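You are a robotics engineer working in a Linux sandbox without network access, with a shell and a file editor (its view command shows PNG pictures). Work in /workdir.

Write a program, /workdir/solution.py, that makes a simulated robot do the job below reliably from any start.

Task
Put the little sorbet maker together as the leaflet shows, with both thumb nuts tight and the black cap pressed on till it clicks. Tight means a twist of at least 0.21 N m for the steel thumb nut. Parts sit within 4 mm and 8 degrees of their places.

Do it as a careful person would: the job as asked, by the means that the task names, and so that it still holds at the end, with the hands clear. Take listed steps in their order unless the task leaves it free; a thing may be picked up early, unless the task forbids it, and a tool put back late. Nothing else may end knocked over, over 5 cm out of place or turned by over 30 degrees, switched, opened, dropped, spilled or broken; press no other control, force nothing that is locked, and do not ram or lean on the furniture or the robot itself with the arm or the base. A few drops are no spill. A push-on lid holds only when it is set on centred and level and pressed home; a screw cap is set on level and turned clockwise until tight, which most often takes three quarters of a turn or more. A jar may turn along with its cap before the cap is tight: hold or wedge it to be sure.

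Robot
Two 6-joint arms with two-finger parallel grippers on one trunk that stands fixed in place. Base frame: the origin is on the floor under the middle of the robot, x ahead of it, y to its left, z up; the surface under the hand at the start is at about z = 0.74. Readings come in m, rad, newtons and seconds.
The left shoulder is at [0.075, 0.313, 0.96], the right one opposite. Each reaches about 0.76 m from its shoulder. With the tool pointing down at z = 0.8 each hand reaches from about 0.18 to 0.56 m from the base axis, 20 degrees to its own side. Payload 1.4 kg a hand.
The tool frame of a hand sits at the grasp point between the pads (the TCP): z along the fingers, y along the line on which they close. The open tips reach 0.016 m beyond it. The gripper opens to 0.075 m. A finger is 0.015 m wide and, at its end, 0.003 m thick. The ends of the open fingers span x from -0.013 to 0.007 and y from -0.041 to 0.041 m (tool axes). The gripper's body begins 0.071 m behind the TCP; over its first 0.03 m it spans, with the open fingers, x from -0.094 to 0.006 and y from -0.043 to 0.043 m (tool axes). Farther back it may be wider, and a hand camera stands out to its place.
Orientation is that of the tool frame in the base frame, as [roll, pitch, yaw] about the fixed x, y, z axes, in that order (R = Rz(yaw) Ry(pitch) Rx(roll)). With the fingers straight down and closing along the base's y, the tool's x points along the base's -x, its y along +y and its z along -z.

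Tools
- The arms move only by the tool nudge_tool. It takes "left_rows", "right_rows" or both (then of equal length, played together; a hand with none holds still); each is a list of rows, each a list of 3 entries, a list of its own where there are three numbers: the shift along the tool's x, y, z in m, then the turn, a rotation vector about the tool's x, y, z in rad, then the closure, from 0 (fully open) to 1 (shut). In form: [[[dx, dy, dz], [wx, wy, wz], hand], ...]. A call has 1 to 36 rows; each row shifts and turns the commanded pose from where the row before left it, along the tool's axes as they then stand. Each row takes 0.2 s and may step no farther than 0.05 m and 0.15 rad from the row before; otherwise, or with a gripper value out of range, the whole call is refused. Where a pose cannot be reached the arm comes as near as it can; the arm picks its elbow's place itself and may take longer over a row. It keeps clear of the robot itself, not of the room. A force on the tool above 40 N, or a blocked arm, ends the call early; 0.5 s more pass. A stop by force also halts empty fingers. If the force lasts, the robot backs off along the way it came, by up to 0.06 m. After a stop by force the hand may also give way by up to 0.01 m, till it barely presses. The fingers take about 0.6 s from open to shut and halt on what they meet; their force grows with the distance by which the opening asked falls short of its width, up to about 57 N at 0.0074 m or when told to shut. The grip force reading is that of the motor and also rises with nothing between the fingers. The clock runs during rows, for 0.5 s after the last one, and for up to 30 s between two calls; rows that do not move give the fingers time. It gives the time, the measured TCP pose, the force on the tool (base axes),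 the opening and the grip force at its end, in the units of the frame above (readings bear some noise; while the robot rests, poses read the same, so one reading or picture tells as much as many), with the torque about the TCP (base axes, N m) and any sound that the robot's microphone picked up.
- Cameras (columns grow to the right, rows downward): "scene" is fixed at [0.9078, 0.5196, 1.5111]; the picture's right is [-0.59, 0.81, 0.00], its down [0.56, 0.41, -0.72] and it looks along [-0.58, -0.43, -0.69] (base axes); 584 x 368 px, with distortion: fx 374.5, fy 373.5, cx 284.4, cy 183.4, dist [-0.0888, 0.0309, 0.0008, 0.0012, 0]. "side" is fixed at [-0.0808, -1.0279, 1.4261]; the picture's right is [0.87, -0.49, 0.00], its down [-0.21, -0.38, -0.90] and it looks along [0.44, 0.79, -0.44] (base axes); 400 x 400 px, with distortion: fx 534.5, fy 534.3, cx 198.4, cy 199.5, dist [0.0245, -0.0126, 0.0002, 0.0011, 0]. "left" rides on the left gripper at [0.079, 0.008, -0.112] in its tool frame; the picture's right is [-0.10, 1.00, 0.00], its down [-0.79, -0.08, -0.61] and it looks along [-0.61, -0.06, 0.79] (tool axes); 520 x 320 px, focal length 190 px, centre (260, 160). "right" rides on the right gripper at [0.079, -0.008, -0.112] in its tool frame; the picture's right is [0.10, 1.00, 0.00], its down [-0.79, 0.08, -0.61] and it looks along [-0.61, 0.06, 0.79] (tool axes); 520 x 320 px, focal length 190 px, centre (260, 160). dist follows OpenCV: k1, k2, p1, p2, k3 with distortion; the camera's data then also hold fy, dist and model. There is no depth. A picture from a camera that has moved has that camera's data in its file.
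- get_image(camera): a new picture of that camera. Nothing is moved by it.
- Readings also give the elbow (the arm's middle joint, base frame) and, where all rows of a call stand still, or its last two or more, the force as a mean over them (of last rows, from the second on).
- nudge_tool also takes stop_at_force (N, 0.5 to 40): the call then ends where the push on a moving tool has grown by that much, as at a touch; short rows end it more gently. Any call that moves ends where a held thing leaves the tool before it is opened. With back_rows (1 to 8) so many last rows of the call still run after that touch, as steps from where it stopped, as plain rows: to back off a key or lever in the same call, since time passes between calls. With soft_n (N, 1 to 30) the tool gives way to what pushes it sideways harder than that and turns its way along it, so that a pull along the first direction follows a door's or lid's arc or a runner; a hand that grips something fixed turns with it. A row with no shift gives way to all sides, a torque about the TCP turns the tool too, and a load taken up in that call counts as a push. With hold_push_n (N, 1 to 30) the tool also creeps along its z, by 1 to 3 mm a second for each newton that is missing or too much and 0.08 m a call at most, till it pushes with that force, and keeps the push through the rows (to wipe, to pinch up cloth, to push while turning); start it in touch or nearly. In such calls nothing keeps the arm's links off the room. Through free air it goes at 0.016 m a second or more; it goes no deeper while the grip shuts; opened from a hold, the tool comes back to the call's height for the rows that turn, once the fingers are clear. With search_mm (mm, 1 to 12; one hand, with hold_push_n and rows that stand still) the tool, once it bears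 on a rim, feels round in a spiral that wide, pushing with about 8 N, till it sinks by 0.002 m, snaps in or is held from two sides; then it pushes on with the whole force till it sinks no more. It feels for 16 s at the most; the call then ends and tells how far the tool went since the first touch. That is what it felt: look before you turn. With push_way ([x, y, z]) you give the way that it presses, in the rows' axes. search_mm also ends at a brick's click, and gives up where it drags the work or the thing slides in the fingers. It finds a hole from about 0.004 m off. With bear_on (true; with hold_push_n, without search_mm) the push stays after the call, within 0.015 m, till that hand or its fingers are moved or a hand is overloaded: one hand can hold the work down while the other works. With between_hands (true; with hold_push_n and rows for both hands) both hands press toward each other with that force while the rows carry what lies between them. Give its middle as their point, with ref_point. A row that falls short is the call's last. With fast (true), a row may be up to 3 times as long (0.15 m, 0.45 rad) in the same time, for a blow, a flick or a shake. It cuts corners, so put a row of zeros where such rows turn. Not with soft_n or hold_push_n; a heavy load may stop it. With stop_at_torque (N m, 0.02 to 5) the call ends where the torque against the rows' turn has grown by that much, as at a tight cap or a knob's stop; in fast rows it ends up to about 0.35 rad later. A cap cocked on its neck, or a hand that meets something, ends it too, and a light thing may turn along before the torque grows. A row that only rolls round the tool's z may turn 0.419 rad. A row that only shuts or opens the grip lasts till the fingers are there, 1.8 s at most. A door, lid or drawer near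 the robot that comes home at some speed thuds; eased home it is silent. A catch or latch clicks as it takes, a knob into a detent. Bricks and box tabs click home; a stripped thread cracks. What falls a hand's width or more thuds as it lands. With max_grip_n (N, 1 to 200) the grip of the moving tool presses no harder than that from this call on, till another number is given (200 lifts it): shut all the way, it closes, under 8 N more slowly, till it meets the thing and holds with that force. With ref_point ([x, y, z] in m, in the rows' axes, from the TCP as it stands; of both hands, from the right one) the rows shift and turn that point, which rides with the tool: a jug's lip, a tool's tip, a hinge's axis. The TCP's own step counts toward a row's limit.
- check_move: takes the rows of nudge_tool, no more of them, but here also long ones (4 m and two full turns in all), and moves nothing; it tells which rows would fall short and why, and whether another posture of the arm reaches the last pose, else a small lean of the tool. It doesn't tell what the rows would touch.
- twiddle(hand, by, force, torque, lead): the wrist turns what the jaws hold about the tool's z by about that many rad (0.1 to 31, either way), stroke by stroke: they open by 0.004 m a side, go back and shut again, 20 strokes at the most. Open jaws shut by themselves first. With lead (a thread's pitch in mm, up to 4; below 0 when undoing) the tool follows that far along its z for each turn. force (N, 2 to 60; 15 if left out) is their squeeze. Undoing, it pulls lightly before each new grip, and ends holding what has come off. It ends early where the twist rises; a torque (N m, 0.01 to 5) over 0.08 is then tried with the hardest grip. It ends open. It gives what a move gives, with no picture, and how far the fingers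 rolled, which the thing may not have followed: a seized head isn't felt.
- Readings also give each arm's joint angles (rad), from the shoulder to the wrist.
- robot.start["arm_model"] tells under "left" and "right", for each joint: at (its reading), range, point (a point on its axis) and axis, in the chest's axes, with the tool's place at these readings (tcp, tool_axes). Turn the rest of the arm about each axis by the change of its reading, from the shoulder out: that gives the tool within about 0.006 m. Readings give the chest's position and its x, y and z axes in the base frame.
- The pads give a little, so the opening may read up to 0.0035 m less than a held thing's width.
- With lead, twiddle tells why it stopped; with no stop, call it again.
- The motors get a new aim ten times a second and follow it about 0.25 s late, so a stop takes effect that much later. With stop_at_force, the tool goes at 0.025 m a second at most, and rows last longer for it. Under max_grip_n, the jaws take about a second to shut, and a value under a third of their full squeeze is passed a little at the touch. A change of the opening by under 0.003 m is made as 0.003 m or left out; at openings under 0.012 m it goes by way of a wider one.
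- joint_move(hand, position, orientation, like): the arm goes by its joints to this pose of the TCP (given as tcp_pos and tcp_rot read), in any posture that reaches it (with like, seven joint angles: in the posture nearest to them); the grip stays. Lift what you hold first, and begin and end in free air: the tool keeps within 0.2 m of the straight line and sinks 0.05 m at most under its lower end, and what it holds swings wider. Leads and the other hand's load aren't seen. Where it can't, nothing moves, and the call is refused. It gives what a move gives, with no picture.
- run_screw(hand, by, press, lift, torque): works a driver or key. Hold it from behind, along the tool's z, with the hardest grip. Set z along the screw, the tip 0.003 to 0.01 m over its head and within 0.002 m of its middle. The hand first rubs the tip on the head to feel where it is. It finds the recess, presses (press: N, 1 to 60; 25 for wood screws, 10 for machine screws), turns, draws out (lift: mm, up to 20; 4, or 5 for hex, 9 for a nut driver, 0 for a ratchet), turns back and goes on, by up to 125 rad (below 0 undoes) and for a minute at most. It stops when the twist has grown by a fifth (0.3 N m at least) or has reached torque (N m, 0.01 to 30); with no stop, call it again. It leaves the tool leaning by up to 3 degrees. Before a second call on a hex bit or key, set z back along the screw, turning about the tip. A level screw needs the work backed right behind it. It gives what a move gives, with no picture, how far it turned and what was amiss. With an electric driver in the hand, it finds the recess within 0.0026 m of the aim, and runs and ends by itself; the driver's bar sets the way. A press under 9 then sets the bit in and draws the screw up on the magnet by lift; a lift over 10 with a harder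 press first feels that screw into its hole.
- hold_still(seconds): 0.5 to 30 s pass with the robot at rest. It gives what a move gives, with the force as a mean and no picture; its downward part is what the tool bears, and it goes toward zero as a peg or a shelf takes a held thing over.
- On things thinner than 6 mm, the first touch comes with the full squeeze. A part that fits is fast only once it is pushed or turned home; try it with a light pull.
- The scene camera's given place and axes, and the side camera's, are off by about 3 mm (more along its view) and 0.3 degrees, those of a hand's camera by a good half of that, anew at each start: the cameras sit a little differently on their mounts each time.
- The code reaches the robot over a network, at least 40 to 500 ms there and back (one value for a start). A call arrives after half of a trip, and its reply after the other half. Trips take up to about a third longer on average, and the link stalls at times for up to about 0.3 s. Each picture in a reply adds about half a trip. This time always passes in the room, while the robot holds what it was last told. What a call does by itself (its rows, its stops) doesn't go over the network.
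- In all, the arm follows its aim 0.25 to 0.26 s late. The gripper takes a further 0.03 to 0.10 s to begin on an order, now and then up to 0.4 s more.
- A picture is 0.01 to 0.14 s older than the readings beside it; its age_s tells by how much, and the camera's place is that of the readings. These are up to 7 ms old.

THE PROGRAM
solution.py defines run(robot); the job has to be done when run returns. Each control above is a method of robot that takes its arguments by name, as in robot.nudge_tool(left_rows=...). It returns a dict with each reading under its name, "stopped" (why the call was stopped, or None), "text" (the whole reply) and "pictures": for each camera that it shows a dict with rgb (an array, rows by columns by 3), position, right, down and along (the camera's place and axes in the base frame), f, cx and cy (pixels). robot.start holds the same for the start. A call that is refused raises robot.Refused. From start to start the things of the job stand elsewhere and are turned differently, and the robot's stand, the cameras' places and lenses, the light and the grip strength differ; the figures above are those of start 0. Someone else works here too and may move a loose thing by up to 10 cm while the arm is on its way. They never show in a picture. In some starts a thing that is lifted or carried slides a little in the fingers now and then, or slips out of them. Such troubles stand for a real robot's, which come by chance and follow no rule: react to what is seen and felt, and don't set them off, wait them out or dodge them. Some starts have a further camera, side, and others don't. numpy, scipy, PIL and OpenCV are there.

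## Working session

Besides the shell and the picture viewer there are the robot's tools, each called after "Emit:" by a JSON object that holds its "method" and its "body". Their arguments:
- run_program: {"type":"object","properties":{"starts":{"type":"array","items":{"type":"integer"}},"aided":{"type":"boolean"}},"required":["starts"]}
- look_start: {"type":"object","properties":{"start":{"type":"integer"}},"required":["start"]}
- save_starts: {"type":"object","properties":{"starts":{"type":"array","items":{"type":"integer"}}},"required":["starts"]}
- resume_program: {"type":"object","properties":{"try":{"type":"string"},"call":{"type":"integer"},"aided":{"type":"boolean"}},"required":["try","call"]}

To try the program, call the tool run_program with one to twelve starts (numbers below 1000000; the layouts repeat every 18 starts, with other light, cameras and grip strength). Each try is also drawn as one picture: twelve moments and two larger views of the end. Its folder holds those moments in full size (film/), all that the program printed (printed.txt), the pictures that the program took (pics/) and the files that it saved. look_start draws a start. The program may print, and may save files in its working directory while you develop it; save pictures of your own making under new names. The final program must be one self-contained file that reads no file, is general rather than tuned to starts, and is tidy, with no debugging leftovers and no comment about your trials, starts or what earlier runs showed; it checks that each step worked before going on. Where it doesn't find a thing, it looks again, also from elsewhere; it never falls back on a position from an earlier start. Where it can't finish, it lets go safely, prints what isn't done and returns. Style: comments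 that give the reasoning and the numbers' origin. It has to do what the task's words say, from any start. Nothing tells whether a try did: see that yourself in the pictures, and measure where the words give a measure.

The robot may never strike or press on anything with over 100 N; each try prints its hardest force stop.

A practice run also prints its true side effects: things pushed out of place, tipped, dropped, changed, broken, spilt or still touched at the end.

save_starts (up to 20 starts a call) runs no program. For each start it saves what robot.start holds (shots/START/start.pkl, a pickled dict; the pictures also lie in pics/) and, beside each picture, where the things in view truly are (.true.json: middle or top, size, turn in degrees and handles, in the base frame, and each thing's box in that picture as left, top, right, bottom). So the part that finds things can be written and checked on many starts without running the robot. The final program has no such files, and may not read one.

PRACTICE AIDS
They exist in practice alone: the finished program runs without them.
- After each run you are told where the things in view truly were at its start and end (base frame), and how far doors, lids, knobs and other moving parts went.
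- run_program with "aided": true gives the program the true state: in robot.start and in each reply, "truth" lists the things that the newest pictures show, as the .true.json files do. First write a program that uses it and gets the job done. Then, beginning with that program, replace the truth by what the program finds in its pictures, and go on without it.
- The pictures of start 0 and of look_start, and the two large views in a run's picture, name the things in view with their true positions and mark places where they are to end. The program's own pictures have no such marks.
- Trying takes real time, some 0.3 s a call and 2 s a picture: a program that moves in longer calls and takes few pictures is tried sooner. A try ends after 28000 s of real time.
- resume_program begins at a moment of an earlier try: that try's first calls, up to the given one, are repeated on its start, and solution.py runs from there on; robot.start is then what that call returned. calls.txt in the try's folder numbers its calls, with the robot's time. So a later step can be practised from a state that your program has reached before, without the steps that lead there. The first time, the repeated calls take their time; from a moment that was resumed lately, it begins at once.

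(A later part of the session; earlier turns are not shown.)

```bash
cd /workdir && cat src/d_view.py src/e_shape.py src/f_parts.py
```

```text
# ----------------------------------------------------------------------------
# Pictures of the hand cameras, and the calibration of the arms from them.
# ----------------------------------------------------------------------------
# A finger in slices from its tip: z, from x, to x, thickness (tool frame, mm).
FINGER = np.array([[16, -5, 1, 3], [0, -14, 7, 7], [-55, -64, 13, 25], [-69, -94, 13, 27]]) * MM


def gripper_corners(opening):
    """Corners of the two fingers and of the gripper's body (tool frame)."""
    finger = np.array([[x, opening / 2 + y, z] for z, *xs, thick in FINGER for x in xs for y in (0, thick)])
    body = np.array(list(itertools.product([-0.094, 0.01], [-0.043, 0.043], [-0.069, -0.105])))
    return [finger, finger * [1, -1, 1], body]


GREEN, RED, BLACK = range(3)
# What the calibration leaves unexplained in a picture's pose (m, rad): in its own postures, and in far other ones.
VIEW_SPREAD = np.array([0.4 * MM] * 3 + [0.0008] * 3)
LOOSE_VIEW = np.array([2.5 * MM] * 3 + [0.008] * 3)


class View:
    """A picture of a hand's camera, with the state of the arm when it was taken."""

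    def __init__(self, arm, picture):
        self.arm, self.rgb, self.f = arm, picture["rgb"], picture["f"]
        # Array indices count from the middle of the first pixel.
        self.centre = np.array([picture["cx"], picture["cy"]]) - 0.5
        self.q = inverse(arm.side, camera_pose(picture) @ inv(camera_mount(arm.side)))
        self.play, self.load, self.opening = arm.play.copy(), arm.load, arm.opening
        self.rest = np.zeros(6)
        self.place(self.rest)
        self.spread, self.blockers = VIEW_SPREAD, []
        self.clear = cv2.erode(self.free_mask(4), np.ones((5, 5)), borderValue=0) / np.float32(255)
        # Lightness and colour; the colour counts extra, as green on grey differs in little else.
        smooth = cv2.GaussianBlur(self.rgb.astype(np.float32), (0, 0), 0.6)
        self.colour = cv2.cvtColor(smooth, cv2.COLOR_RGB2YCrCb) * np.float32([1, 1.5, 1.5])
        # How green, red and black each pixel is, from 0 to 1. Wood has under 2.2 times as much red as green.
        r, g, b = np.moveaxis(smooth, 2, 0)
        self.tints = np.clip(np.dstack([14 * (g - r) / (r + g + 20) - 0.7, 8 * (r - 2.2 * g) / (r + g + b + 20) - 0.25,
                                        2.5 - smooth.max(2) / 35]), 0, 1)
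        self.faint = 5.0        # step in colour per pixel at which an edge counts half
        self.field = cv2.GaussianBlur(edge_field(self.colour, self.faint) * self.clear[..., None], (0, 0), 0.8)

    def place(self, rest):
        """Set the camera's pose from the calibration and a small rest beyond it."""
        self.frames = self.arm.true_frames(self.q, self.play, self.load)
        self.camera = moved(self.frames[6] @ self.arm.mount(), rest)
        self.tool = self.camera @ inv(self.arm.mount())

    def set_camera(self, camera):
        self.rest = difference(camera, self.frames[6] @ self.arm.mount())
        self.place(self.rest)

    def by_errors(self):
        """Derivative of the camera's pose by the arm's calibration unknowns."""
        position, R = self.camera[:3, 3], self.tool[:3, :3]
        joints = jacobian(self.frames, position)
        foot = np.eye(6)
        foot[:3, 3:] = np.cross(np.eye(3), position - SHOULDER[self.arm.side]).T
        return np.hstack([joints, joints * gravity_torque(self.frames, self.load), joints * (self.q - Q_MIDDLE),
                          foot, np.kron(np.eye(2), R)])

    def project(self, points):
        """Pixels and depths of points in the base frame."""
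        c = (points - self.camera[:3, 3]) @ self.camera[:3, :3]
        return c[..., :2] / np.maximum(c[..., 2:], 1e-3) * self.f + self.centre, c[..., 2]

    def rays(self, pixels):
        c = np.concatenate([(pixels - self.centre) / self.f, np.ones(pixels.shape[:-1] + (1,))], -1)
        return unit(c @ self.camera[:3, :3].T)

    def by_point(self, points):
        """Derivative of the pixels by the points: shape (n, 2, 3)."""
        R = self.camera[:3, :3]
        c = (points - self.camera[:3, 3]) @ R
        z = np.maximum(c[:, 2], 1e-3)[:, None, None]
        return self.f / z * (R.T[None, :2] - c[:, :2, None] / z * R[:, 2])

    def free_mask(self, margin):
        """Nonzero where the hand's own gripper does not cover the picture."""
        mask = np.full(self.rgb.shape[:2], 255, np.uint8)
        for corners in gripper_corners(self.opening):
            pixels = self.project(apply(self.tool, corners))[0]
            cv2.fillConvexPoly(mask, cv2.convexHull(np.round(pixels).astype(np.int32)), 0)
        mask[280:, 150:370] = 0     # the wrist behind the body
        return cv2.erode(mask, cv2.getStructuringElement(cv2.MORPH_ELLIPSE, (2 * margin + 1,) * 2))


def find_features(view):
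    sift = cv2.SIFT_create(1500, contrastThreshold=0.02, enable_precise_upscale=True)
    keys, codes = sift.detectAndCompute(cv2.cvtColor(view.rgb, cv2.COLOR_RGB2GRAY), view.free_mask(9))
    return np.array([key.pt for key in keys]), np.sqrt(codes / codes.sum(1, keepdims=True))


def match_features(a, b, features_a, features_b, gate):
    """Index pairs of like features whose rays pass each other within gate (rad)."""
    (pixels_a, codes_a), (pixels_b, codes_b) = features_a, features_b
    rays_a, rays_b = a.rays(pixels_a), b.rays(pixels_b)
    base = unit(b.camera[:3, 3] - a.camera[:3, 3])
    possible = ((np.abs(unit(np.cross(base, rays_a)) @ rays_b.T) < gate) & (rays_a @ rays_b.T > 0.5)
                & ((rays_a @ base)[:, None] - rays_b @ base > -gate))
    cost = np.where(possible, 2 - 2 * codes_a @ codes_b.T, 4)
    best, second = np.partition(cost, 1, axis=1)[:, :2].T
    partner = cost.argmin(1)
    i = np.flatnonzero((best < 0.64 * second) & (best < 0.22) & (cost.argmin(0)[partner] == np.arange(len(cost))))
    j = partner[i]
    if gate > 0.05:
        # While the poses are still degrees off, the pairs must agree among themselves.
        if len(i) < 15:
            return i[:0], j[:0]
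        _, agree = cv2.findEssentialMat((pixels_a[i] - a.centre) / a.f, (pixels_b[j] - b.centre) / b.f, np.eye(3),
                                        cv2.USAC_ACCURATE, 0.999, 0.8 / a.f)
        keep = agree[:, 0] > 0 if agree is not None and agree.sum() >= 12 else np.zeros(len(i), bool)
        i, j = i[keep], j[keep]
    return i, j


def feature_tracks(views, features, gate):
    """Features that show the same point: view index, point index and pixel of each."""
    starts = np.cumsum([0] + [len(pixels) for pixels, _ in features])
    links = [np.zeros((0, 2), int)]
    for m, n in itertools.combinations(range(len(views)), 2):
        if views[m].camera[:3, 2] @ views[n].camera[:3, 2] > 0.4:
            i, j = match_features(views[m], views[n], features[m], features[n], gate)
            links.append(np.c_[i + starts[m], j + starts[n]])
    links = np.vstack(links)
    graph = sparse.coo_matrix((np.ones(len(links)), links.T), shape=(starts[-1],) * 2)
    count, point = connected_components(graph, directed=False)
    view = np.repeat(np.arange(len(views)), np.diff(starts))
    size = np.bincount(point)
    distinct = np.bincount(np.unique(point * len(views) + view) // len(views), minlength=count)
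    keep = (size[point] >= 2) & (distinct[point] == size[point])
    return view[keep], np.unique(point[keep], return_inverse=True)[1], np.vstack([f[0] for f in features])[keep]


def feature_equations(views, tracks, scale):
    """Normal equations for the cameras' poses, the points triangulated and taken out."""
    view, point, pixels = tracks
    count = point.max() + 1
    origin = np.array([v.camera[:3, 3] for v in views])[view]

    def per_point(values):
        total = np.zeros((count,) + values.shape[1:])
        np.add.at(total, point, values)
        return total

    rays, miss, by_point = np.zeros((len(view), 3)), np.zeros((len(view), 2)), np.zeros((len(view), 2, 3))
    for k, v in enumerate(views):
        rays[view == k] = v.rays(pixels[view == k])
    across = np.eye(3) - rays[:, :, None] * rays[:, None]
    points = np.linalg.solve(per_point(across) + 1e-7 * np.eye(3), per_point(across @ origin[..., None]))[..., 0]
    depth = np.zeros(len(view))
    for repeat in range(3):
        for k, v in enumerate(views):
            own = view == k
            seen, depth[own] = v.project(points[point[own]])
            miss[own], by_point[own] = seen - pixels[own], v.by_point(points[point[own]])
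        in_front = per_point(1.0 * ((depth < 0.08) | (depth > 20)))[point] == 0
        weight = in_front / (1 + (miss ** 2).sum(1) / scale ** 2) ** 2 / 0.3 ** 2
        weighted = np.swapaxes(by_point, 1, 2) * weight[:, None, None]
        spread = np.linalg.inv(per_point(weighted @ by_point) + 0.01 * np.eye(3))
        step = -(spread @ per_point(weighted @ miss[..., None]))[..., 0]
        if repeat < 2:
            points += step
    miss += (by_point @ step[point][..., None])[..., 0]
    by_camera = np.concatenate([-by_point, np.cross(by_point, (points[point] - origin)[:, None])], 2)
    weighted = np.swapaxes(by_camera, 1, 2) * weight[:, None, None]
    coupling = np.zeros((len(views), 6, count, 3))
    coupling[view, :, point, :] = weighted @ by_point
    coupling = coupling.reshape(-1, count, 3)
    H = -np.einsum("apj,pjk->apk", coupling, spread).reshape(len(coupling), -1) @ coupling.reshape(len(coupling), -1).T
    g = np.zeros(6 * len(views))
    for k in range(len(views)):
        own, block = view == k, slice(6 * k, 6 * k + 6)
        H[block, block] += (weighted[own] @ by_camera[own]).sum(0)
        g[block] = (weighted[own] @ miss[own][..., None]).sum(0)[:, 0]
    return H, g


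# The spread of a body's pose when it stands on the table.
STANDING = np.array([0.05, 0.05, 0.5 * MM, 0.003, 0.003, 0.5])


def adjust(arms, views, H, g, bodies=()):
    """One step of the arms' error models, from normal equations for the cameras and for bodies on the table."""
    size, count = len(ERROR_MEAN) * len(arms), len(views)
    A = np.hstack([np.zeros((len(g), size)), np.eye(len(g))])
    for k, view in enumerate(views):
        first = len(ERROR_MEAN) * arms.index(view.arm)
        A[6 * k:6 * k + 6, first:first + len(ERROR_MEAN)] = view.by_errors()
    standing = [difference(b.pose, upright([*b.position[:2], TABLE], heading(b.pose))) for b in bodies]
    off = np.concatenate([arm.errors - ERROR_MEAN for arm in arms] + [view.rest for view in views] + standing)
    stiffness = np.concatenate([ERROR_SPREAD] * len(arms) + [VIEW_SPREAD] * count + [STANDING] * len(bodies)) ** -2
    step = -np.linalg.solve(A.T @ H @ A + np.diag(stiffness), A.T @ g + stiffness * off)
    for arm, change in zip(arms, np.split(step[:size], len(arms))):
        arm.errors = arm.errors + change
    changes = step[size:].reshape(-1, 6)
    for view, change in zip(views, changes):
        view.rest = view.rest + change
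        view.place(view.rest)
    for body, change in zip(bodies, changes[count:]):
        body.pose = moved(body.pose, change)


def calibrate(arms, views):
    """Fit both arms' error models to the features that the pictures share; returns these."""
    features = [find_features(view) for view in views]
    # The first matches allow for the 6 degrees by which the readings may be off.
    for gate, scales in ((0.14, (8, 6, 4, 3, 2, 1.5, 1, 1)), (0.008, (1, 0.8, 0.8, 0.8))):
        tracks = feature_tracks(views, features, gate)
        if len(tracks[0]) < 50:
            raise Trouble("the pictures show too little to calibrate the arms")
        for scale in scales:
            adjust(arms, views, *feature_equations(views, tracks, scale))
    return tracks


def level(arms, views, tracks, bodies):
    """Calibrate on, with bodies that stand on the table; that also makes the table level, at its nominal height."""
    for reach in (2, 1.5, 1, 1):
        # The shapes are a few tenths of a millimetre off all over, so their many edges count less.
        H, g = (0.03 * part for part in edge_equations(views, bodies, (), reach))
        by_features, pull = feature_equations(views, tracks, 0.8)
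        H[:len(pull), :len(pull)] += by_features
        g[:len(pull)] += pull
        adjust(arms, views, H, g, bodies)

# ----------------------------------------------------------------------------
# Shapes: the edges that a picture should show of a thing, and what it hides.
# ----------------------------------------------------------------------------
class Shape:
    """A thing made of turned and prismatic pieces; sizes are given in mm."""

    def __init__(self, name, spacing=1.5, folds=0):
        self.name, self.spacing = name, spacing * MM
        self.folds = folds      # how often it looks the same in a full turn; 0 if it is round
        self.points, self.tangents = np.zeros((0, 3)), np.zeros((0, 3))
        self.walls, self.discs, self.blocks, self.pinches, self.spots = [], [], [], [], {}
        self.low, self.high = np.full(3, np.inf), np.full(3, -np.inf)

    def add(self, points, tangents):
        self.points = np.vstack([self.points, points])
        self.tangents = np.vstack([self.tangents, np.broadcast_to(tangents, points.shape)])
        return self.cover(points)

    def cover(self, points):
        self.low, self.high = np.minimum(self.low, points.min(0)), np.maximum(self.high, points.max(0))
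        return self

    @property
    def middle(self):
        return (self.low + self.high) / 2

    def shares(self, length):
        n = max(2, round(length / self.spacing))
        return (np.arange(n) + 0.5) / n

    def edge(self, a, b):
        a, b = np.array(a) * MM, np.array(b) * MM
        return self.add(a + np.outer(self.shares(norm(b - a)), b - a), unit(b - a))

    def outline(self, corners, z):
        for a, b in zip(corners, np.roll(corners, -1, 0)):
            self.edge([*a, z], [*b, z])
        return self

    def circle(self, radius, z, at=(0, 0)):
        angle = 2 * np.pi * self.shares(2 * np.pi * radius * MM)
        ring = np.c_[np.cos(angle), np.sin(angle), 0 * angle]
        return self.add((radius * ring + [*at, z]) * MM, np.cross(EZ, ring))

    def turned(self, profile, at=(0, 0), smooth=()):
        """A piece turned about z from (radius, z) points; smooth ones show no edge."""
        for i, (radius, z) in enumerate(profile):
            if radius > 0 and i not in smooth:
                self.circle(radius, z, at)
        for (r0, z0), (r1, z1) in itertools.pairwise(np.array(profile) * MM):
            (self.discs if z0 == z1 else self.walls).append((np.array([*at, 0]) * MM, r0, z0, r1, z1))
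        return self

    def prism(self, corners, z0, z1):
        self.outline(corners, z0).outline(corners, z1)
        for corner in corners:
            self.edge([*corner, z0], [*corner, z1])
        return self.block(np.array([[*corner, z] for corner in corners for z in (z0, z1)]) * MM)

    def box(self, x, y, z):
        return self.prism(rectangle(x, y), *z)

    def block(self, corners):
        """A convex piece (m) that hides things but adds no edges."""
        self.blocks.append(np.unique(ConvexHull(corners).equations.round(6), axis=0))
        return self.cover(corners)

    def slab(self, x, y, z):
        return self.block(np.array(list(itertools.product(x, y, z))) * MM)

    def paint(self, tint, spots):
        """Spots inside the thing that show this tint from every side."""
        self.spots[tint] = np.array(spots) * MM
        return self

    def skin(self):
        """Points about a centimetre apart on the edges and round walls."""
        ring = np.array([[np.cos(a), np.sin(a), 0] for a in np.arange(0, 360, 15) * DEG])
        points = np.vstack([self.points] + [at + (r0 + (r1 - r0) * s) * ring + (z0 + (z1 - z0) * s) * EZ
                                            for at, r0, z0, r1, z1 in self.walls for s in np.linspace(0, 1, 10)])
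        return points[np.unique(np.floor(points / 0.012), axis=0, return_index=True)[1]]

    def pinch(self, centre, axes, width, cost=0.0):
        """A place to grip: its middle, the lines on which the fingers may close there, and its width."""
        for axis in np.atleast_2d(axes):
            self.pinches.append((np.array(centre) * MM, axis, width * MM, cost))
        return self

    def edges_from(self, eye):
        """Sharp edges and the outlines of round walls as seen from eye (own frame)."""
        points, tangents = [self.points], [self.tangents]
        for at, r0, z0, r1, z1 in self.walls:
            x, y, z = eye - at
            share = (r0 + (r1 - r0) * (z - z0) / (z1 - z0)) / np.hypot(x, y)
            if z1 > z0 and abs(share) < 1:
                for angle in np.arctan2(y, x) + np.arccos(share) * np.array([-1, 1]):
                    out = np.array([np.cos(angle), np.sin(angle), 0])
                    a, b = at + r0 * out + z0 * EZ, at + r1 * out + z1 * EZ
                    points.append(a + np.outer(self.shares(norm(b - a)), b - a))
                    tangents.append(np.broadcast_to(unit(b - a), points[-1].shape))
        return np.vstack(points), np.vstack(tangents)

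    def hides(self, eye, points):
        """Which points lie behind this shape as seen from eye (own frame)."""
        ray = points - eye
        end = 1 - 1.2 * MM / norm(ray)      # a point on the surface does not hide itself
        hidden = np.zeros(len(points), bool)
        with np.errstate(divide="ignore", invalid="ignore"):
            for at, r0, z0, r1, z1 in self.walls:
                e, slope = eye - at, (r1 - r0) / (z1 - z0)
                radius = r0 + slope * (e[2] - z0)
                a = ray[:, 0] ** 2 + ray[:, 1] ** 2 - (slope * ray[:, 2]) ** 2
                b = ray[:, :2] @ e[:2] - radius * slope * ray[:, 2]
                root = np.sqrt(b * b - a * (e[:2] @ e[:2] - radius ** 2))
                for t in ((-b - root) / a, (-b + root) / a):
                    z = e[2] + t * ray[:, 2]
                    hidden |= (t > 0) & (t < end) & ((z - z0) * (z - z1) < 0)
            for at, r0, z, r1, _ in self.discs:
                t = (z - eye[2]) / ray[:, 2]
                radius = norm((eye - at + t[:, None] * ray)[:, :2])
                hidden |= (t > 0) & (t < end) & ((radius - r0) * (radius - r1) < 0)
            for faces in self.blocks:
                speed = ray @ faces[:, :3].T
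                t = -(faces[:, :3] @ eye + faces[:, 3] + 0.1 * MM) / speed
                hidden |= np.where(speed < 0, t, 0).max(1) < np.minimum(np.where(speed >= 0, t, 1).min(1), end)
        return hidden

    def distance(self, points):
        """Distance of points (own frame) from the surface; below zero inside a block."""
        least = np.full(len(points), np.inf)
        for at, r0, z0, r1, z1 in self.walls + self.discs:
            r, z = np.hypot(points[:, 0] - at[0], points[:, 1] - at[1]) - r0, points[:, 2] - z0
            t = np.clip((r * (r1 - r0) + z * (z1 - z0)) / ((r1 - r0) ** 2 + (z1 - z0) ** 2), 0, 1)
            least = np.minimum(least, np.hypot(r - t * (r1 - r0), z - t * (z1 - z0)))
        for faces in self.blocks:
            least = np.minimum(least, (faces[:, :3] @ points.T + faces[:, 3:]).max(0))
        return least


def rectangle(x, y):
    """Corners from two ranges; a single number is a width about zero."""
    (x0, x1), (y0, y1) = ((-v / 2, v / 2) if np.isscalar(v) else v for v in (x, y))
    return np.array([[x0, y0], [x1, y0], [x1, y1], [x0, y1]])


def hexagon(across_flats):
    angle = np.arange(6) * 60 * DEG
    return across_flats / np.sqrt(3) * np.c_[np.cos(angle), np.sin(angle)]


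class Body:
    """A shape at a pose, with the spread (m, rad; base axes) that the pose may have."""

    def __init__(self, shape, pose, spread=None):
        self.shape, self.pose, self.spread = shape, pose, spread
        self.score = 0.0

    @property
    def position(self):
        return self.pose[:3, 3]


def in_sight(view, points, bodies):
    """Which points are in the picture and hidden neither by bodies nor by a hand."""
    pixels, depth = view.project(points)
    keep = (depth > 0.02) & (sample(view.clear, pixels) > 0.99)
    eye = view.camera[:3, 3]
    rays = unit(points - eye)
    for body in [*bodies, *view.blockers]:
        # Only rays that pass through the ball round a body need the exact test.
        middle = apply(body.pose, body.shape.middle) - eye
        near = keep & (middle @ middle - np.maximum(rays @ middle, 0) ** 2 < norm(body.shape.high - body.shape.low) ** 2 / 4)
        if near.any():
            back = inv(body.pose)
            keep[near] = ~body.shape.hides(apply(back, eye), apply(back, points[near]))
    return keep


def visible_edges(view, body, others):
    """Edge points of body in sight: points, pixels, normals in the picture, weights."""
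    points, tangents = body.shape.edges_from(apply(inv(body.pose), view.camera[:3, 3]))
    points, tangents = apply(body.pose, points), tangents @ body.pose[:3, :3].T
    keep = in_sight(view, points, [body, *others])
    points, pixels = points[keep], view.project(points[keep])[0]
    along = (view.by_point(points) @ tangents[keep][..., None])[..., 0]
    # Points that crowd in the picture tell no more than one every 3 pixels would.
    weights = np.minimum(norm(along) * body.shape.spacing / 3, 1)
    return points, pixels, unit(along)[:, ::-1] * [1, -1], weights


def sample(image, pixels):
    """Bilinear look-up; zero outside the picture."""
    flat = pixels.reshape(-1, 2).astype(np.float32)
    grid = np.pad(flat, ((0, -len(flat) % 1024 or 1024), (0, 0))).reshape(-1, 1024, 2)
    values = cv2.remap(image, grid, None, cv2.INTER_LINEAR)
    return values.reshape(-1, *image.shape[2:])[:len(flat)].reshape(pixels.shape[:-1] + image.shape[2:])


# ----------------------------------------------------------------------------
# The parts, measured (mm) by fitting these shapes to close pictures of them.
# Each has its origin under its axis and z up, as it is to sit in the end.
# ----------------------------------------------------------------------------
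TABLE = 0.74
STUD_X, STUD_TOP = 98, 197


def pail_shape():
    pail = Shape("pail", 2.5, folds=2)
    pail.turned([(0, 0), (71, 0), (83, 141), (74, 141), (63, 14), (0, 14)], smooth=[4])
    for radius, z in ((73, 16), (74, 31), (80.5, 106), (81.5, 120)):     # the two hoops
        pail.circle(radius, z)
    pail.turned([(51, 14), (51, 30), (43.3, 30), (43.3, 14)], smooth=[0, 3])    # the ring for the can
    for side in (1, -1):
        pail.box(sorted((80 * side, 113 * side)), 28.5, (159, 172))
        pail.box(sorted((80 * side, 88 * side)), 28, (87, 159))
        pail.turned([(4, 172), (4, STUD_TOP - 0.5), (0, STUD_TOP - 0.5)], at=(STUD_X * side, 0))
    return pail.paint(GREEN, [(x, y, 166) for x in (-106, -87, 87, 106) for y in (-9, 9)])


def dasher_shape():
    dasher = Shape("dasher", folds=2).turned([(5.9, 6), (5.9, 165), (0, 165)], smooth=[0])
    dasher.box(9, 9, (165, 185)).turned([(3.4, 185), (3.4, 196), (0, 196)])
    dasher.box(73, 6, (0, 6)).box(6, 73, (0, 6))
    for side in (1, -1):
        blade = sorted((24.2 * side, 35.9 * side))
        dasher.box(blade, 6.3, (8, 103)).box(6.3, blade, (8, 67))
    return dasher


def bridge_shape():
    bridge = Shape("bridge", 2, folds=2).box(224, 30, (0, 12))
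    for x, radius in ((-STUD_X, 4.9), (0, 7), (STUD_X, 4.9)):
        bridge.circle(radius, 0, (x, 0)).circle(radius, 12, (x, 0))
    return bridge.paint(GREEN, [(x, y, 8) for x in (-80, -55, -25, 25, 55, 80) for y in (-7, 7)])


def crank_shape():
    crank = Shape("crank", 1.2, folds=1).box(24, 24, (0, 18)).box((12, 73.5), 13.7, (11, 17))
    crank.outline(rectangle(10, 10), 0).outline(rectangle(10, 10), 18)
    crank.paint(GREEN, [(-8, 0, 9), (0, 8, 9), (0, -8, 9), (20, 0, 14), (35, 0, 14)])
    crank.paint(RED, [(66, 0, z) for z in (32, 40, 48, 56)])
    return crank.turned([(5.5, 17), (11, 34.5), (11, 57), (6, 66), (0, 66)], at=(66, 0), smooth=[1])


def bench_shape():
    """The fixed board for the small parts, and what stands round it and must be left alone."""
    bench = Shape("bench", 4, folds=1).box((-160, 30), 250, (0, 8))
    for x, y, top in (((-20, 20), (55, 65), 20), ((-20, 20), (-65, -55), 20), ((-82, -42), (-42, -32), 19)):
        bench.box(x, y, (8, top))
    bench.box((-172, -122), (190, 480), (0, 8)).circle(68, 4, (-27, 256)).edge((67, -270, 0), (67, 150, 0))
    # The other kit's roof, column and small parts, and the other leaflets, which lean toward the robot.
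    for x, y, top in (((-97, 43), (186, 326), 36), ((-164, -130), (202, 234), 94), ((-165, -129), (245, 480), 40),
                      ((67, 300), (-750, -272), 268), ((67, 300), (152, 650), 268)):
        bench.slab(x, y, (0, top))
    # Our leaflet leans back.
    bench.block(np.array([(x, y, z) for y in (-272, 152) for x, z in ((67, 0), (255, 268), (300, 268), (300, 0))]) * MM)
    return bench


BENCH, PAIL, DASHER, BRIDGE, CRANK = bench_shape(), pail_shape(), dasher_shape(), bridge_shape(), crank_shape()
BOARD = Shape("board", 2, folds=1).box((-160, 30), 250, (0, 8))
CAN = Shape("can", 2).turned([(0, 0), (42, 0), (42, 135), (40, 135), (40, 4), (0, 4)], smooth=[4])
LID = Shape("lid").turned([(0, 0), (38.5, 0), (38.5, 7), (46, 7), (46, 10.5), (14, 10.5), (14, 27), (6.7, 27),
                           (6.7, 0)], smooth=[2, 8])
NUT = Shape("nut", 1, folds=6).prism(hexagon(25), 7, 18).turned([(4, 0), (9, 0), (9, 7)]).circle(4, 18)
CAP = Shape("cap", 1).turned([(0, 0), (10.9, 0), (10.9, 16), (0, 20)]).paint(BLACK, grid([5, 5, 0], 5) + [0, 0, 10])


def level_axes(step, end=180):
    angle = np.arange(0, end, step) * DEG
    return np.c_[np.cos(angle), np.sin(angle), 0 * angle]


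# The can is wider than the gripper opens, so it is taken by its wall. A higher cost marks a less firm hold.
CAN.pinch((41, 0, 124), EX, 2)
DASHER.pinch((0, 0, 154), level_axes(15), 12)
LID.pinch((0, 0, 20), EX, 28)
BRIDGE.pinch((0, 0, 7), EY, 30).pinch((0, 0, 6), EZ, 12, cost=3)
CRANK.pinch((0, 0, 11), EY, 24).pinch((66, 0, 46), level_axes(15), 22, cost=1).pinch((0, 0, 9), EZ, 18, cost=3)
NUT.pinch((0, 0, 13), EY, 25).pinch((0, 0, 12.5), EX, 28.9, cost=3)
CAP.pinch((0, 0, 10), EX, 22)
```

```bash
cd /workdir && cat src/g_fit.py src/h_find.py src/h_plan.py
```

```text
# ----------------------------------------------------------------------------
# Fitting shapes to pictures. Most parts are bright steel that mirrors the room,
# so only edges count, whichever side of them is the lighter.
# ----------------------------------------------------------------------------
def edge_offsets(view, pixels, normals, reach):
    """For each point the likeliest edge across it: its offset (px) and strength (0 to 1)."""
    steps = np.arange(-np.ceil(2.5 * reach + 1.5), np.ceil(2.5 * reach + 1.5) + 0.1, 0.5)
    sideways = np.array([-1.0, 0, 1])[:, None, None, None] * (normals[:, ::-1] * [1, -1])[:, None]
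    profile = sample(view.colour, pixels[:, None] + steps[:, None] * normals[:, None] + sideways).mean(0)
    slope, steps = norm(profile[:, 2:] - profile[:, :-2]), steps[2:-2]
    before, middle, after = slope[:, :-2], slope[:, 1:-1], slope[:, 2:]
    strength = middle ** 2 / (middle ** 2 + view.faint ** 2) * ((middle > before) & (middle >= after))
    # A strong edge has a weak halo beside it, which must not be taken for one.
    strength *= np.minimum(1, 2 * middle / (maximum_filter1d(middle, 11, axis=1) + 1e-6)) ** 2
    pick = np.arange(len(pixels)), (strength * np.exp(-0.5 * (steps / reach) ** 2)).argmax(1)
    fine = 0.25 * (after - before)[pick] / np.maximum((2 * middle - before - after)[pick], 1e-6)
    return steps[pick[1]] + np.clip(fine, -0.25, 0.25), strength[pick]


def edge_equations(views, bodies, others, reach):
    """Normal equations for the poses of the cameras and then of the bodies.

    Each body gets a score (the share of its edges that is seen where it should
    be) and the number of its edge points in sight.
    """
    size = 6 * (len(views) + len(bodies))
    H, g = np.zeros((size, size)), np.zeros(size)
    for i, body in enumerate(bodies, len(views)):
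        found = body.seen = 0.0
        for k, view in enumerate(views):
            points, pixels, normals, weights = visible_edges(view, body, [b for b in (*bodies, *others) if b is not body])
            if len(points) == 0:
                continue
            # A view that is only planned has no picture; it is taken to show what it should.
            planned = view.colour is None
            offset, strength = (0 * weights, 0.7) if planned else edge_offsets(view, pixels, normals, reach)
            found += weights @ (strength * np.exp(-0.5 * (offset / 0.7) ** 2))
            body.seen += weights.sum()
            weights = weights * strength / (1 + (offset / reach) ** 2) ** 2 / (0.5 * reach) ** 2
            by_point = (normals[:, None] @ view.by_point(points))[:, 0]
            J = np.c_[-by_point, -np.cross(points - view.camera[:3, 3], by_point),
                      by_point, np.cross(points - body.position, by_point)]
            index = np.r_[6 * k:6 * k + 6, 6 * i:6 * i + 6]
            H[np.ix_(index, index)] += J.T * weights @ J
            g[index] -= J.T @ (weights * offset)
        body.score = found / (body.seen + 3)
    return H, g


def fit(views, bodies, others=(), reaches=(3, 2, 1.5, 1, 1, 0.8), trust=1.0):
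    """Move the bodies till their edges lie on those in the pictures.

    The cameras may give a little too; returns their poses.
    """
    stiffness = np.concatenate([item.spread for item in (*views, *bodies)]) ** -2 / trust
    expected, rests = [b.pose for b in bodies], np.zeros((len(views), 6))
    for reach in reaches:
        H, g = edge_equations(views, bodies, others, reach)
        off = np.concatenate([*rests, *(difference(b.pose, T) for b, T in zip(bodies, expected))])
        steps = -np.linalg.solve(H + np.diag(stiffness), g + stiffness * off).reshape(-1, 6)
        rests += steps[:len(views)]
        for view, rest in zip(views, rests):
            view.place(view.rest + rest)
        for body, step in zip(bodies, steps[len(views):]):
            body.pose = moved(body.pose, step)
    cameras = [view.camera for view in views]
    for view in views:
        view.place(view.rest)
    return cameras


def edge_field(colour, faint):
    """Edge strength times (cos, sin) of twice the edge normal's angle; clutter averages out in it."""
    gx, gy = (cv2.Sobel(colour, cv2.CV_32F, *order, scale=1 / 8) for order in ((1, 0), (0, 1)))
    xx, yy, xy = (cv2.transform(product, np.ones((1, 3))) for product in (gx * gx, gy * gy, gx * gy))
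    return np.dstack([xx - yy, 2 * xy]) / (cv2.dilate(xx + yy, np.ones((3, 3))) + faint ** 2)[..., None]


def doubled(normals):
    return np.c_[normals[:, 0] ** 2 - normals[:, 1] ** 2, 2 * normals[:, 0] * normals[:, 1]]


def search(views, shape, poses, shifts, others=()):
    """Try each pose with each shift (base axes); returns the best pose and its score."""
    scores = np.zeros((len(poses), len(shifts)))
    for score, pose in zip(scores, poses):
        total = 3.0
        for view in views:
            points, pixels, normals, weights = visible_edges(view, Body(shape, pose), others)
            if len(points) < 5:
                continue
            # Over a small range the outline only moves in the picture, so one map serves all shifts.
            middle = points.mean(0)
            moves = view.project(middle + shifts)[0] - view.project(middle)[0]
            margin = min(int(np.abs(moves).max()) + 2, 60)
            low = np.floor(pixels.min(0)).astype(int)
            template = np.zeros((*(pixels.max(0) - low + 2).astype(int)[::-1], 2), np.float32)
            np.add.at(template, tuple(np.round(pixels - low).astype(int).T[::-1]), weights[:, None] * doubled(normals))
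            size = np.array(template.shape[1::-1]) + 2 * margin
            window = cv2.warpAffine(view.field, np.c_[np.eye(2), margin - low], size, flags=cv2.INTER_NEAREST)
            score += sample(cv2.matchTemplate(window, template, cv2.TM_CCORR), moves + margin)
            total += weights.sum()
        score /= total
    i, k = np.unravel_index(scores.argmax(), scores.shape)
    return shift(shifts[k]) @ poses[i], scores[i, k]


class Plan:
    """The pictures laid over each other on level planes. An edge shows sharply only at its true height."""
    CELL, LAYER, BINS = 2 * MM, 3 * MM, 8
    BORDER = 85     # empty cells all round, for shapes that stick out of the plan

    def __init__(self, views, low, high):
        self.views, self.layers = views, {}
        self.low, self.size = np.array(low), np.ceil((np.array(high) - low) / self.CELL).astype(int)

    def layer(self, k):
        """At the height k * LAYER, maps of level edges by direction, of upright edges, and of the tints."""
        if k in self.layers:
            return self.layers[k]
        size, corner = self.size, np.r_[self.low, k * self.LAYER]
        total, count = np.zeros((6, *size[::-1]), np.float32), np.zeros(size[::-1], np.float32)
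        for view in self.views:
            away = corner - view.camera[:3, 3]
            x, y = np.meshgrid(*(np.float32(away[i] + self.CELL * np.arange(size[i])) for i in (0, 1)), sparse=True)
            R = view.camera[:3, :3]
            lens = np.array([[view.f, 0, view.centre[0]], [0, view.f, view.centre[1]], [0, 0, 1]])
            warp = lens @ R.T @ np.c_[self.CELL * EX, self.CELL * EY, away]
            colour, tints, clear = (cv2.warpPerspective(image, warp, size, flags=cv2.WARP_INVERSE_MAP | cv2.INTER_LINEAR)
                                    for image in (view.colour, view.tints, view.clear))
            # Steep views from near count most; what lies behind the camera does not count.
            squared, height = x * x + y * y + np.float32(1e-4), float(max(-away[2], 1e-3))
            weight = height / (squared + (height ** 2 + 0.01)) ** 1.5 * (clear > 0.99)
            weight *= float(R[0, 2]) * x + float(R[1, 2]) * y > 0.03 + height * R[2, 2]
            cos, sin = np.moveaxis(edge_field(colour, view.faint), 2, 0) * weight
            # An upright edge points away from the spot under the camera.
            total[:3] += [cos, sin, ((y * y - x * x) * cos - 2 * x * y * sin) / squared]
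            total[3:] += np.moveaxis(tints, 2, 0) * weight
            count += weight
        cos, sin, *others = (cv2.GaussianBlur(200 * t / (count + 3), (0, 0), 0.7) for t in total)
        angles = 2 * np.pi * np.arange(self.BINS) / self.BINS
        maps = np.int16([cos * float(np.cos(a)) + sin * float(np.sin(a)) for a in angles] + others)
        self.layers[k] = np.pad(maps, ((0, 0), (self.BORDER,) * 2, (self.BORDER,) * 2))
        return self.layers[k]

    def scan(self, shape, poses, others, count):
        """Slide the poses (given at x = y = 0) over the plan; returns the likeliest few free places."""
        best, which = np.zeros(self.size[::-1], np.float32), np.zeros(self.size[::-1], int)
        for i, pose in enumerate(poses):
            eye = apply(inv(pose), pose[:3, 3] + [-0.4, 0, 1])
            points, tangents = shape.edges_from(eye)
            keep = ~shape.hides(eye, points)
            points, tangents = points[keep], tangents[keep] @ pose[:3, :3].T
            maps = np.round(np.arctan2(tangents[:, 0], -tangents[:, 1]) / np.pi * self.BINS).astype(int) % self.BINS
            steep = np.abs(tangents[:, 2]) > 0.8
            maps[steep] = self.BINS
            # Signs of each kind must show, or any straight line on the table would pass for a part.
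            kinds = [(points[own], maps[own], own.mean() ** 0.5)
                     for own in (steep, ~steep & ((maps + 2) % 8 < 4), ~steep & ((maps + 2) % 8 >= 4)) if own.any()]
            kinds += [(spots, np.full(len(spots), self.BINS + 1 + tint), 0.4) for tint, spots in shape.spots.items()]
            score = 0
            for points, maps, weight in kinds:
                picks = np.unique(np.linspace(0, len(points) - 1, 60).astype(int))
                cells = np.round(apply(pose, points[picks]) / [self.CELL, self.CELL, self.LAYER]).astype(int)
                total = np.zeros(self.size[::-1], np.int16)
                for (x, y, k), m in zip(cells + [self.BORDER, self.BORDER, 0], maps[picks]):
                    total += self.layer(k)[m, y:y + self.size[1], x:x + self.size[0]]
                score = score + weight * cv2.log(np.maximum(total, 0) / np.float32(200 * len(picks)) + np.float32(0.03))
            score = np.exp(score / sum(weight for *_, weight in kinds))
            which[score > best] = i
            best = np.maximum(best, score)
        y, x = np.nonzero(best == cv2.dilate(best, np.ones((9, 9))))
        places = (shift(*(self.low + self.CELL * np.array([x[k], y[k]])), 0) @ poses[which[y[k], x[k]]]
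                  for k in np.argsort(-best[y, x])[:500])
        return list(itertools.islice((pose for pose in places if has_room(shape, pose, others)), count))


def has_room(shape, pose, others):
    """Whether a shape's middle keeps out of the other things."""
    middle = apply(pose, shape.points.mean(0, keepdims=True))
    return all(other.shape.distance(apply(inv(other.pose), middle))[0] > 2 * MM for other in others)


def tinted(views, body):
    """How well the tint that shows least is seen where the body should have it (0 to 1)."""
    shares = [1.0]
    for tint, spots in body.shape.spots.items():
        pixels = [view.project(apply(body.pose, spots))[0] for view in views]
        clear = np.array([sample(view.clear, p) for view, p in zip(views, pixels)])
        seen = np.array([sample(view.tints, p)[:, tint] for view, p in zip(views, pixels)])
        shares.append((clear * seen).sum() / (clear.sum() + 0.1))
    return min(shares)


def best_views(views, body, others, count):
    """The views that show most of a body."""
    shown = [visible_edges(view, body, others)[3].sum() for view in views]
    return [views[k] for k in np.argsort(shown)[::-1][:count] if shown[k] > 3]


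def refine(views, shape, pose, others, reach=0.006, turn=0.0):
    """The body that fits best within about reach (m) and turn (rad) of pose."""
    views = best_views(views, Body(shape, pose), others, 7)
    middle = shift(shape.middle)
    turns = grid([turn, turn, turn * (shape.folds > 0)], max(turn, 1e-3))
    poses = [pose @ moved(middle, np.r_[0, 0, 0, t]) @ inv(middle) for t in turns]
    pose, _ = search(views, shape, poses, grid([reach] * 3, max(reach / 8, MM)), others)
    body = Body(shape, pose, [0.004] * 3 + [0.1] * 3)
    fit(views, [body], others)
    return body


# ----------------------------------------------------------------------------
# Finding a part anywhere on the table.
# ----------------------------------------------------------------------------
def resting(shape, step, leans, floors):
    """Poses in all headings (step in degrees), for each lean (pitch, roll) and floor (mm over the table)."""
    poses = []
    for pitch, roll in leans:
        lean = spin(1, pitch * DEG) @ spin(0, roll * DEG)
        lean = shift(-apply(lean, shape.middle)) @ lean
        folds = (shape.folds or 360) if pitch == roll == 0 else 1
        poses += [upright([0, 0, TABLE + floor * MM - apply(lean, shape.points)[:, 2].min()], yaw * DEG) @ lean
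                  for floor in floors for yaw in np.arange(0, 360 / folds, step)]
    return poses


def likely_poses(shape):
    """The usual poses of a shape, then the rarer ones. Small parts may lie on the board (8 mm) or lean on a rib."""
    tipped = [(30, 0), (60, 0), (0, 60), (90, 0), (0, 90), (120, 0), (180, 0)]
    if shape is BENCH:
        return [[upright([0, 0, TABLE], yaw * DEG) for yaw in range(-3, 4)]]
    if shape is PAIL:
        return [resting(shape, 3, [(0, 0)], [0])]
    if shape is BRIDGE:
        return [resting(shape, 2, [(0, 0)], [0, 8, 20]) + resting(shape, 2, [(0, 22)], [8]),
                resting(shape, 2, [(0, 22), (3, 0), (0, 90)], [0, 12])]
    if shape is CRANK:
        return [resting(shape, 5, [(8, 0), (16, 0)], [0, 8]) + resting(shape, 5, [(0.1, 0)], [8]), resting(shape, 5, [(0, 88), (0, -88), (-40, 180)], [0, 8])]
    if shape in (NUT, CAP):
        return [resting(shape, 12, [(0, 0)], [0, 8]), resting(shape, 18, tipped, [0, 8])]
    return [resting(shape, 6, [(0, 0)], [0]), resting(shape, 4, [(0, 180)] + [(0, roll) for roll in (90, 80)], [0])]


def merit(views, body, others):
    """How well a fitted body explains the pictures; one that floats or is sunk in the table is no find."""
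    floor = apply(body.pose, body.shape.points)[:, 2].min() - TABLE
    if body.shape in (BENCH, PAIL, CAN, LID, DASHER):
        floor /= 5      # these are found before the table's height is known well
    highest = 0.022 if body.shape in (BRIDGE, CRANK) else 0.011
    misplaced = max(-0.002 - floor, floor - highest, 0) / 0.004
    tint = tinted(best_views(views, body, others, 7), body)
    return body.score * min(1, 0.3 + tint) * np.exp(-misplaced ** 2)


# Over 18 layouts, true finds had a merit above this and false ones one below it.
SURE = {BENCH: 0.48, PAIL: 0.5, CAN: 0.5, DASHER: 0.5, LID: 0.65, BRIDGE: 0.68, CRANK: 0.55, NUT: 0.61, CAP: 0.58}


def find(plan, shape, others):
    """The body of this shape that the plan's pictures show best, with its merit as its score."""
    def tried(pose, turn):
        body = refine(plan.views, shape, pose, others, turn=turn)
        body.score = merit(plan.views, body, others) * has_room(shape, body.pose, others)
        return body

    best = Body(shape, None)
    for poses in likely_poses(shape):
        places = plan.scan(BOARD if shape is BENCH else shape, poses, others, 2 if shape is PAIL else 6)
        found = [tried(pose, 0.0) for pose in places]
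        found.sort(key=lambda body: -body.score)
        if found and found[0].score < SURE[shape] + 0.05 and shape not in (BENCH, PAIL):
            found += [tried(body.pose, 0.2) for body in found[:2]]
        best = max([best, *found], key=lambda body: body.score)
        if best.score > SURE[shape]:
            break
    return best

# ----------------------------------------------------------------------------
# Keeping clear of things. The arm is a set of balls: rows of x, y, z, radius.
# ----------------------------------------------------------------------------
FAR = 0.04          # clearance beyond this is not told apart
# The trunk's beam, its mast and the two arms' feet, as check_move shows them, with 8 mm to spare.
TRUNK = Shape("trunk").slab((-300, 158), (-545, 545), (0, 860)).slab((-200, -10), (-85, 85), (0, 2000))
for _y in (-300, 300):
    TRUNK.slab((0, 116), (_y - 56, _y + 56), (800, 1008))
OTHER_ARM_GAP = 0.04    # the robot stops an arm that comes this near the other


def hand_balls(opening):
    """The fingers as points, then the gripper's body, its motor and the camera on its rod (tool frame)."""
    balls = []
    for z in np.r_[16, 11, 6, 0, -7:-70:-10.3] * MM:
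        x0, x1, thick = (np.interp(-z, -FINGER[:, 0], FINGER[:, k]) for k in (1, 2, 3))
        # Far from the tips an error in the hand's lean tells more, so they get some room.
        balls += [[x, side * (opening / 2 + y), z, max(-0.06 * z, 0)] for side in (1, -1) for y in (0, thick)
                  for x in np.linspace(x0, x1, 2 + int((x1 - x0) / 0.016))]
    balls += [[x, y, -0.087, 0.023] for x in np.linspace(-0.078, -0.006, 4) for y in (-0.028, 0, 0.028)]
    balls += [[-0.044, 0, z, 0.038] for z in (-0.115, -0.14, -0.166)]
    balls += [[x, 0, -0.125, 0.014] for x in (0, 0.02, 0.04, 0.06)] + [[0.084, 0, -0.12, 0.026]]
    return np.array(balls)


def link_centres(frames, first, count):
    """Points along the link that starts at a joint."""
    share = np.linspace(0, 1, count)[:, None]
    return frames[..., first, None, :3, 3] * (1 - share) + frames[..., first + 1, None, :3, 3] * share


def arm_balls(frames, hand):
    """Centres and radii of the hand's balls and then of the wrist's, the forearm's and the upper arm's."""
    links = [link_centres(frames, 3, 3), link_centres(frames, 2, 8), link_centres(frames, 1, 8)]
    return np.concatenate([apply(frames[..., 6, :, :], hand[:, :3])] + links, -2), np.r_[hand[:, 3], [0.042] * 19]


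def gap_to(bodies, centres, radii):
    """The least gap between balls (..., n, 3) and bodies or the table."""
    gaps = np.minimum(centres[..., 2] - TABLE - radii, FAR)
    reach = np.broadcast_to(radii, gaps.shape)
    for body in bodies:
        back = inv(body.pose)
        own = (centres.reshape(-1, 3) @ back[:3, :3].T + back[:3, 3]).reshape(centres.shape)
        near = np.maximum(body.shape.low - own, own - body.shape.high).max(-1) < reach + FAR
        if near.any():
            gaps[near] = np.minimum(gaps[near], body.shape.distance(own[near]) - reach[near])
    return gaps.min(-1)


class Room:
    """The space that one arm has, among some bodies and the other arm in some postures."""

    def __init__(self, arm, bodies, opening, carried=None, other=None):
        self.arm, self.bodies = arm, bodies
        self.hand = hand_balls(opening)
        if carried is not None:
            self.hand = np.vstack([np.c_[carried, np.zeros(len(carried))], self.hand])
        self.other = other

    def gap(self, q):
        """Clearance (m) of each posture in q; below zero where it collides."""
        q = np.atleast_2d(q)
        centres, radii = arm_balls(self.arm.true_frames(q, 0.0, self.arm.load), self.hand)
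        gaps = gap_to(self.bodies, centres[:, :-8], (radii + 0.005 * (radii > 0.01))[:-8])
        # The robot judges its own body by its readings.
        frames = joint_frames(self.arm.side, q)
        centres = arm_balls(frames, self.hand)[0]
        gaps = np.minimum(gaps, gap_to([Body(TRUNK, np.eye(4))], centres[:, :-8], radii[:-8]) + 0.008)
        # Only the hand's outlying parts can meet the own arm.
        tips = np.linalg.norm(self.hand[:, :3] - [-0.044, 0, -0.166], axis=1) > 0.11
        some = np.flatnonzero(tips)[::-3]
        own = norm(centres[:, some, None] - centres[:, None, -16:]) - radii[some, None] - radii[-16:]
        gaps = np.minimum(gaps, own.min((1, 2)))
        if self.other is not None:
            some = np.flatnonzero((radii > 0.01) | (np.arange(len(radii)) % 8 == 0))
            low, high = centres.min((0, 1)) - 0.15, centres.max((0, 1)) + 0.15
            for centre, radius in zip(*self.other):
                if np.all((centre > low) & (centre < high)):
                    apart = (norm(centres[:, some] - centre) - radii[some]).min(1) - radius
                    gaps = np.minimum(gaps, apart - OTHER_ARM_GAP + 0.005)
        return gaps

    def route(self, start, goal, rng, wanted=0.018):
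        """Joint corners of a clear way, by two random trees grown toward each other."""
        ends = np.array([start, goal])
        end_gaps = self.gap(ends)

        def clear(a, b):
            # Near a tight start or goal the way may be as tight as they are.
            path = np.linspace(a, b, 2 + int(np.abs(b - a).max() / 0.025))
            needed = (end_gaps - 0.002 + 0.03 * np.abs(path[:, None] - ends).max(2)).min(1)
            return np.all(self.gap(path) >= np.minimum(needed, wanted))

        if clear(start, goal):
            return [goal]
        trees = [[[start]], [[goal]]]   # each node is kept as the way that leads to it
        for attempt in range(1500):
            mine, theirs = trees[attempt % 2], trees[1 - attempt % 2]
            sample_q = np.clip(start + rng.random() * (goal - start) + rng.normal(0, 0.45, 6), Q_MIN + 0.1, Q_MAX - 0.1)
            way = min(mine, key=lambda w: norm(w[-1] - sample_q))
            q = way[-1] + (sample_q - way[-1]) * min(1, rng.uniform(0.15, 0.7) / norm(sample_q - way[-1]))
            if not clear(way[-1], q):
                continue
            mine.append(way + [q])
            rest = min(theirs, key=lambda w: norm(w[-1] - q))
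            if clear(q, rest[-1]):
                corners = mine[-1] + rest[::-1] if attempt % 2 == 0 else rest + mine[-1][::-1]
                short = [0]
                while short[-1] < len(corners) - 1:
                    short.append(next(k for k in range(len(corners) - 1, short[-1], -1)
                                      if k == short[-1] + 1 or clear(corners[short[-1]], corners[k])))
                return [corners[k] for k in short[1:]]
        raise Trouble("no clear way was found")
```

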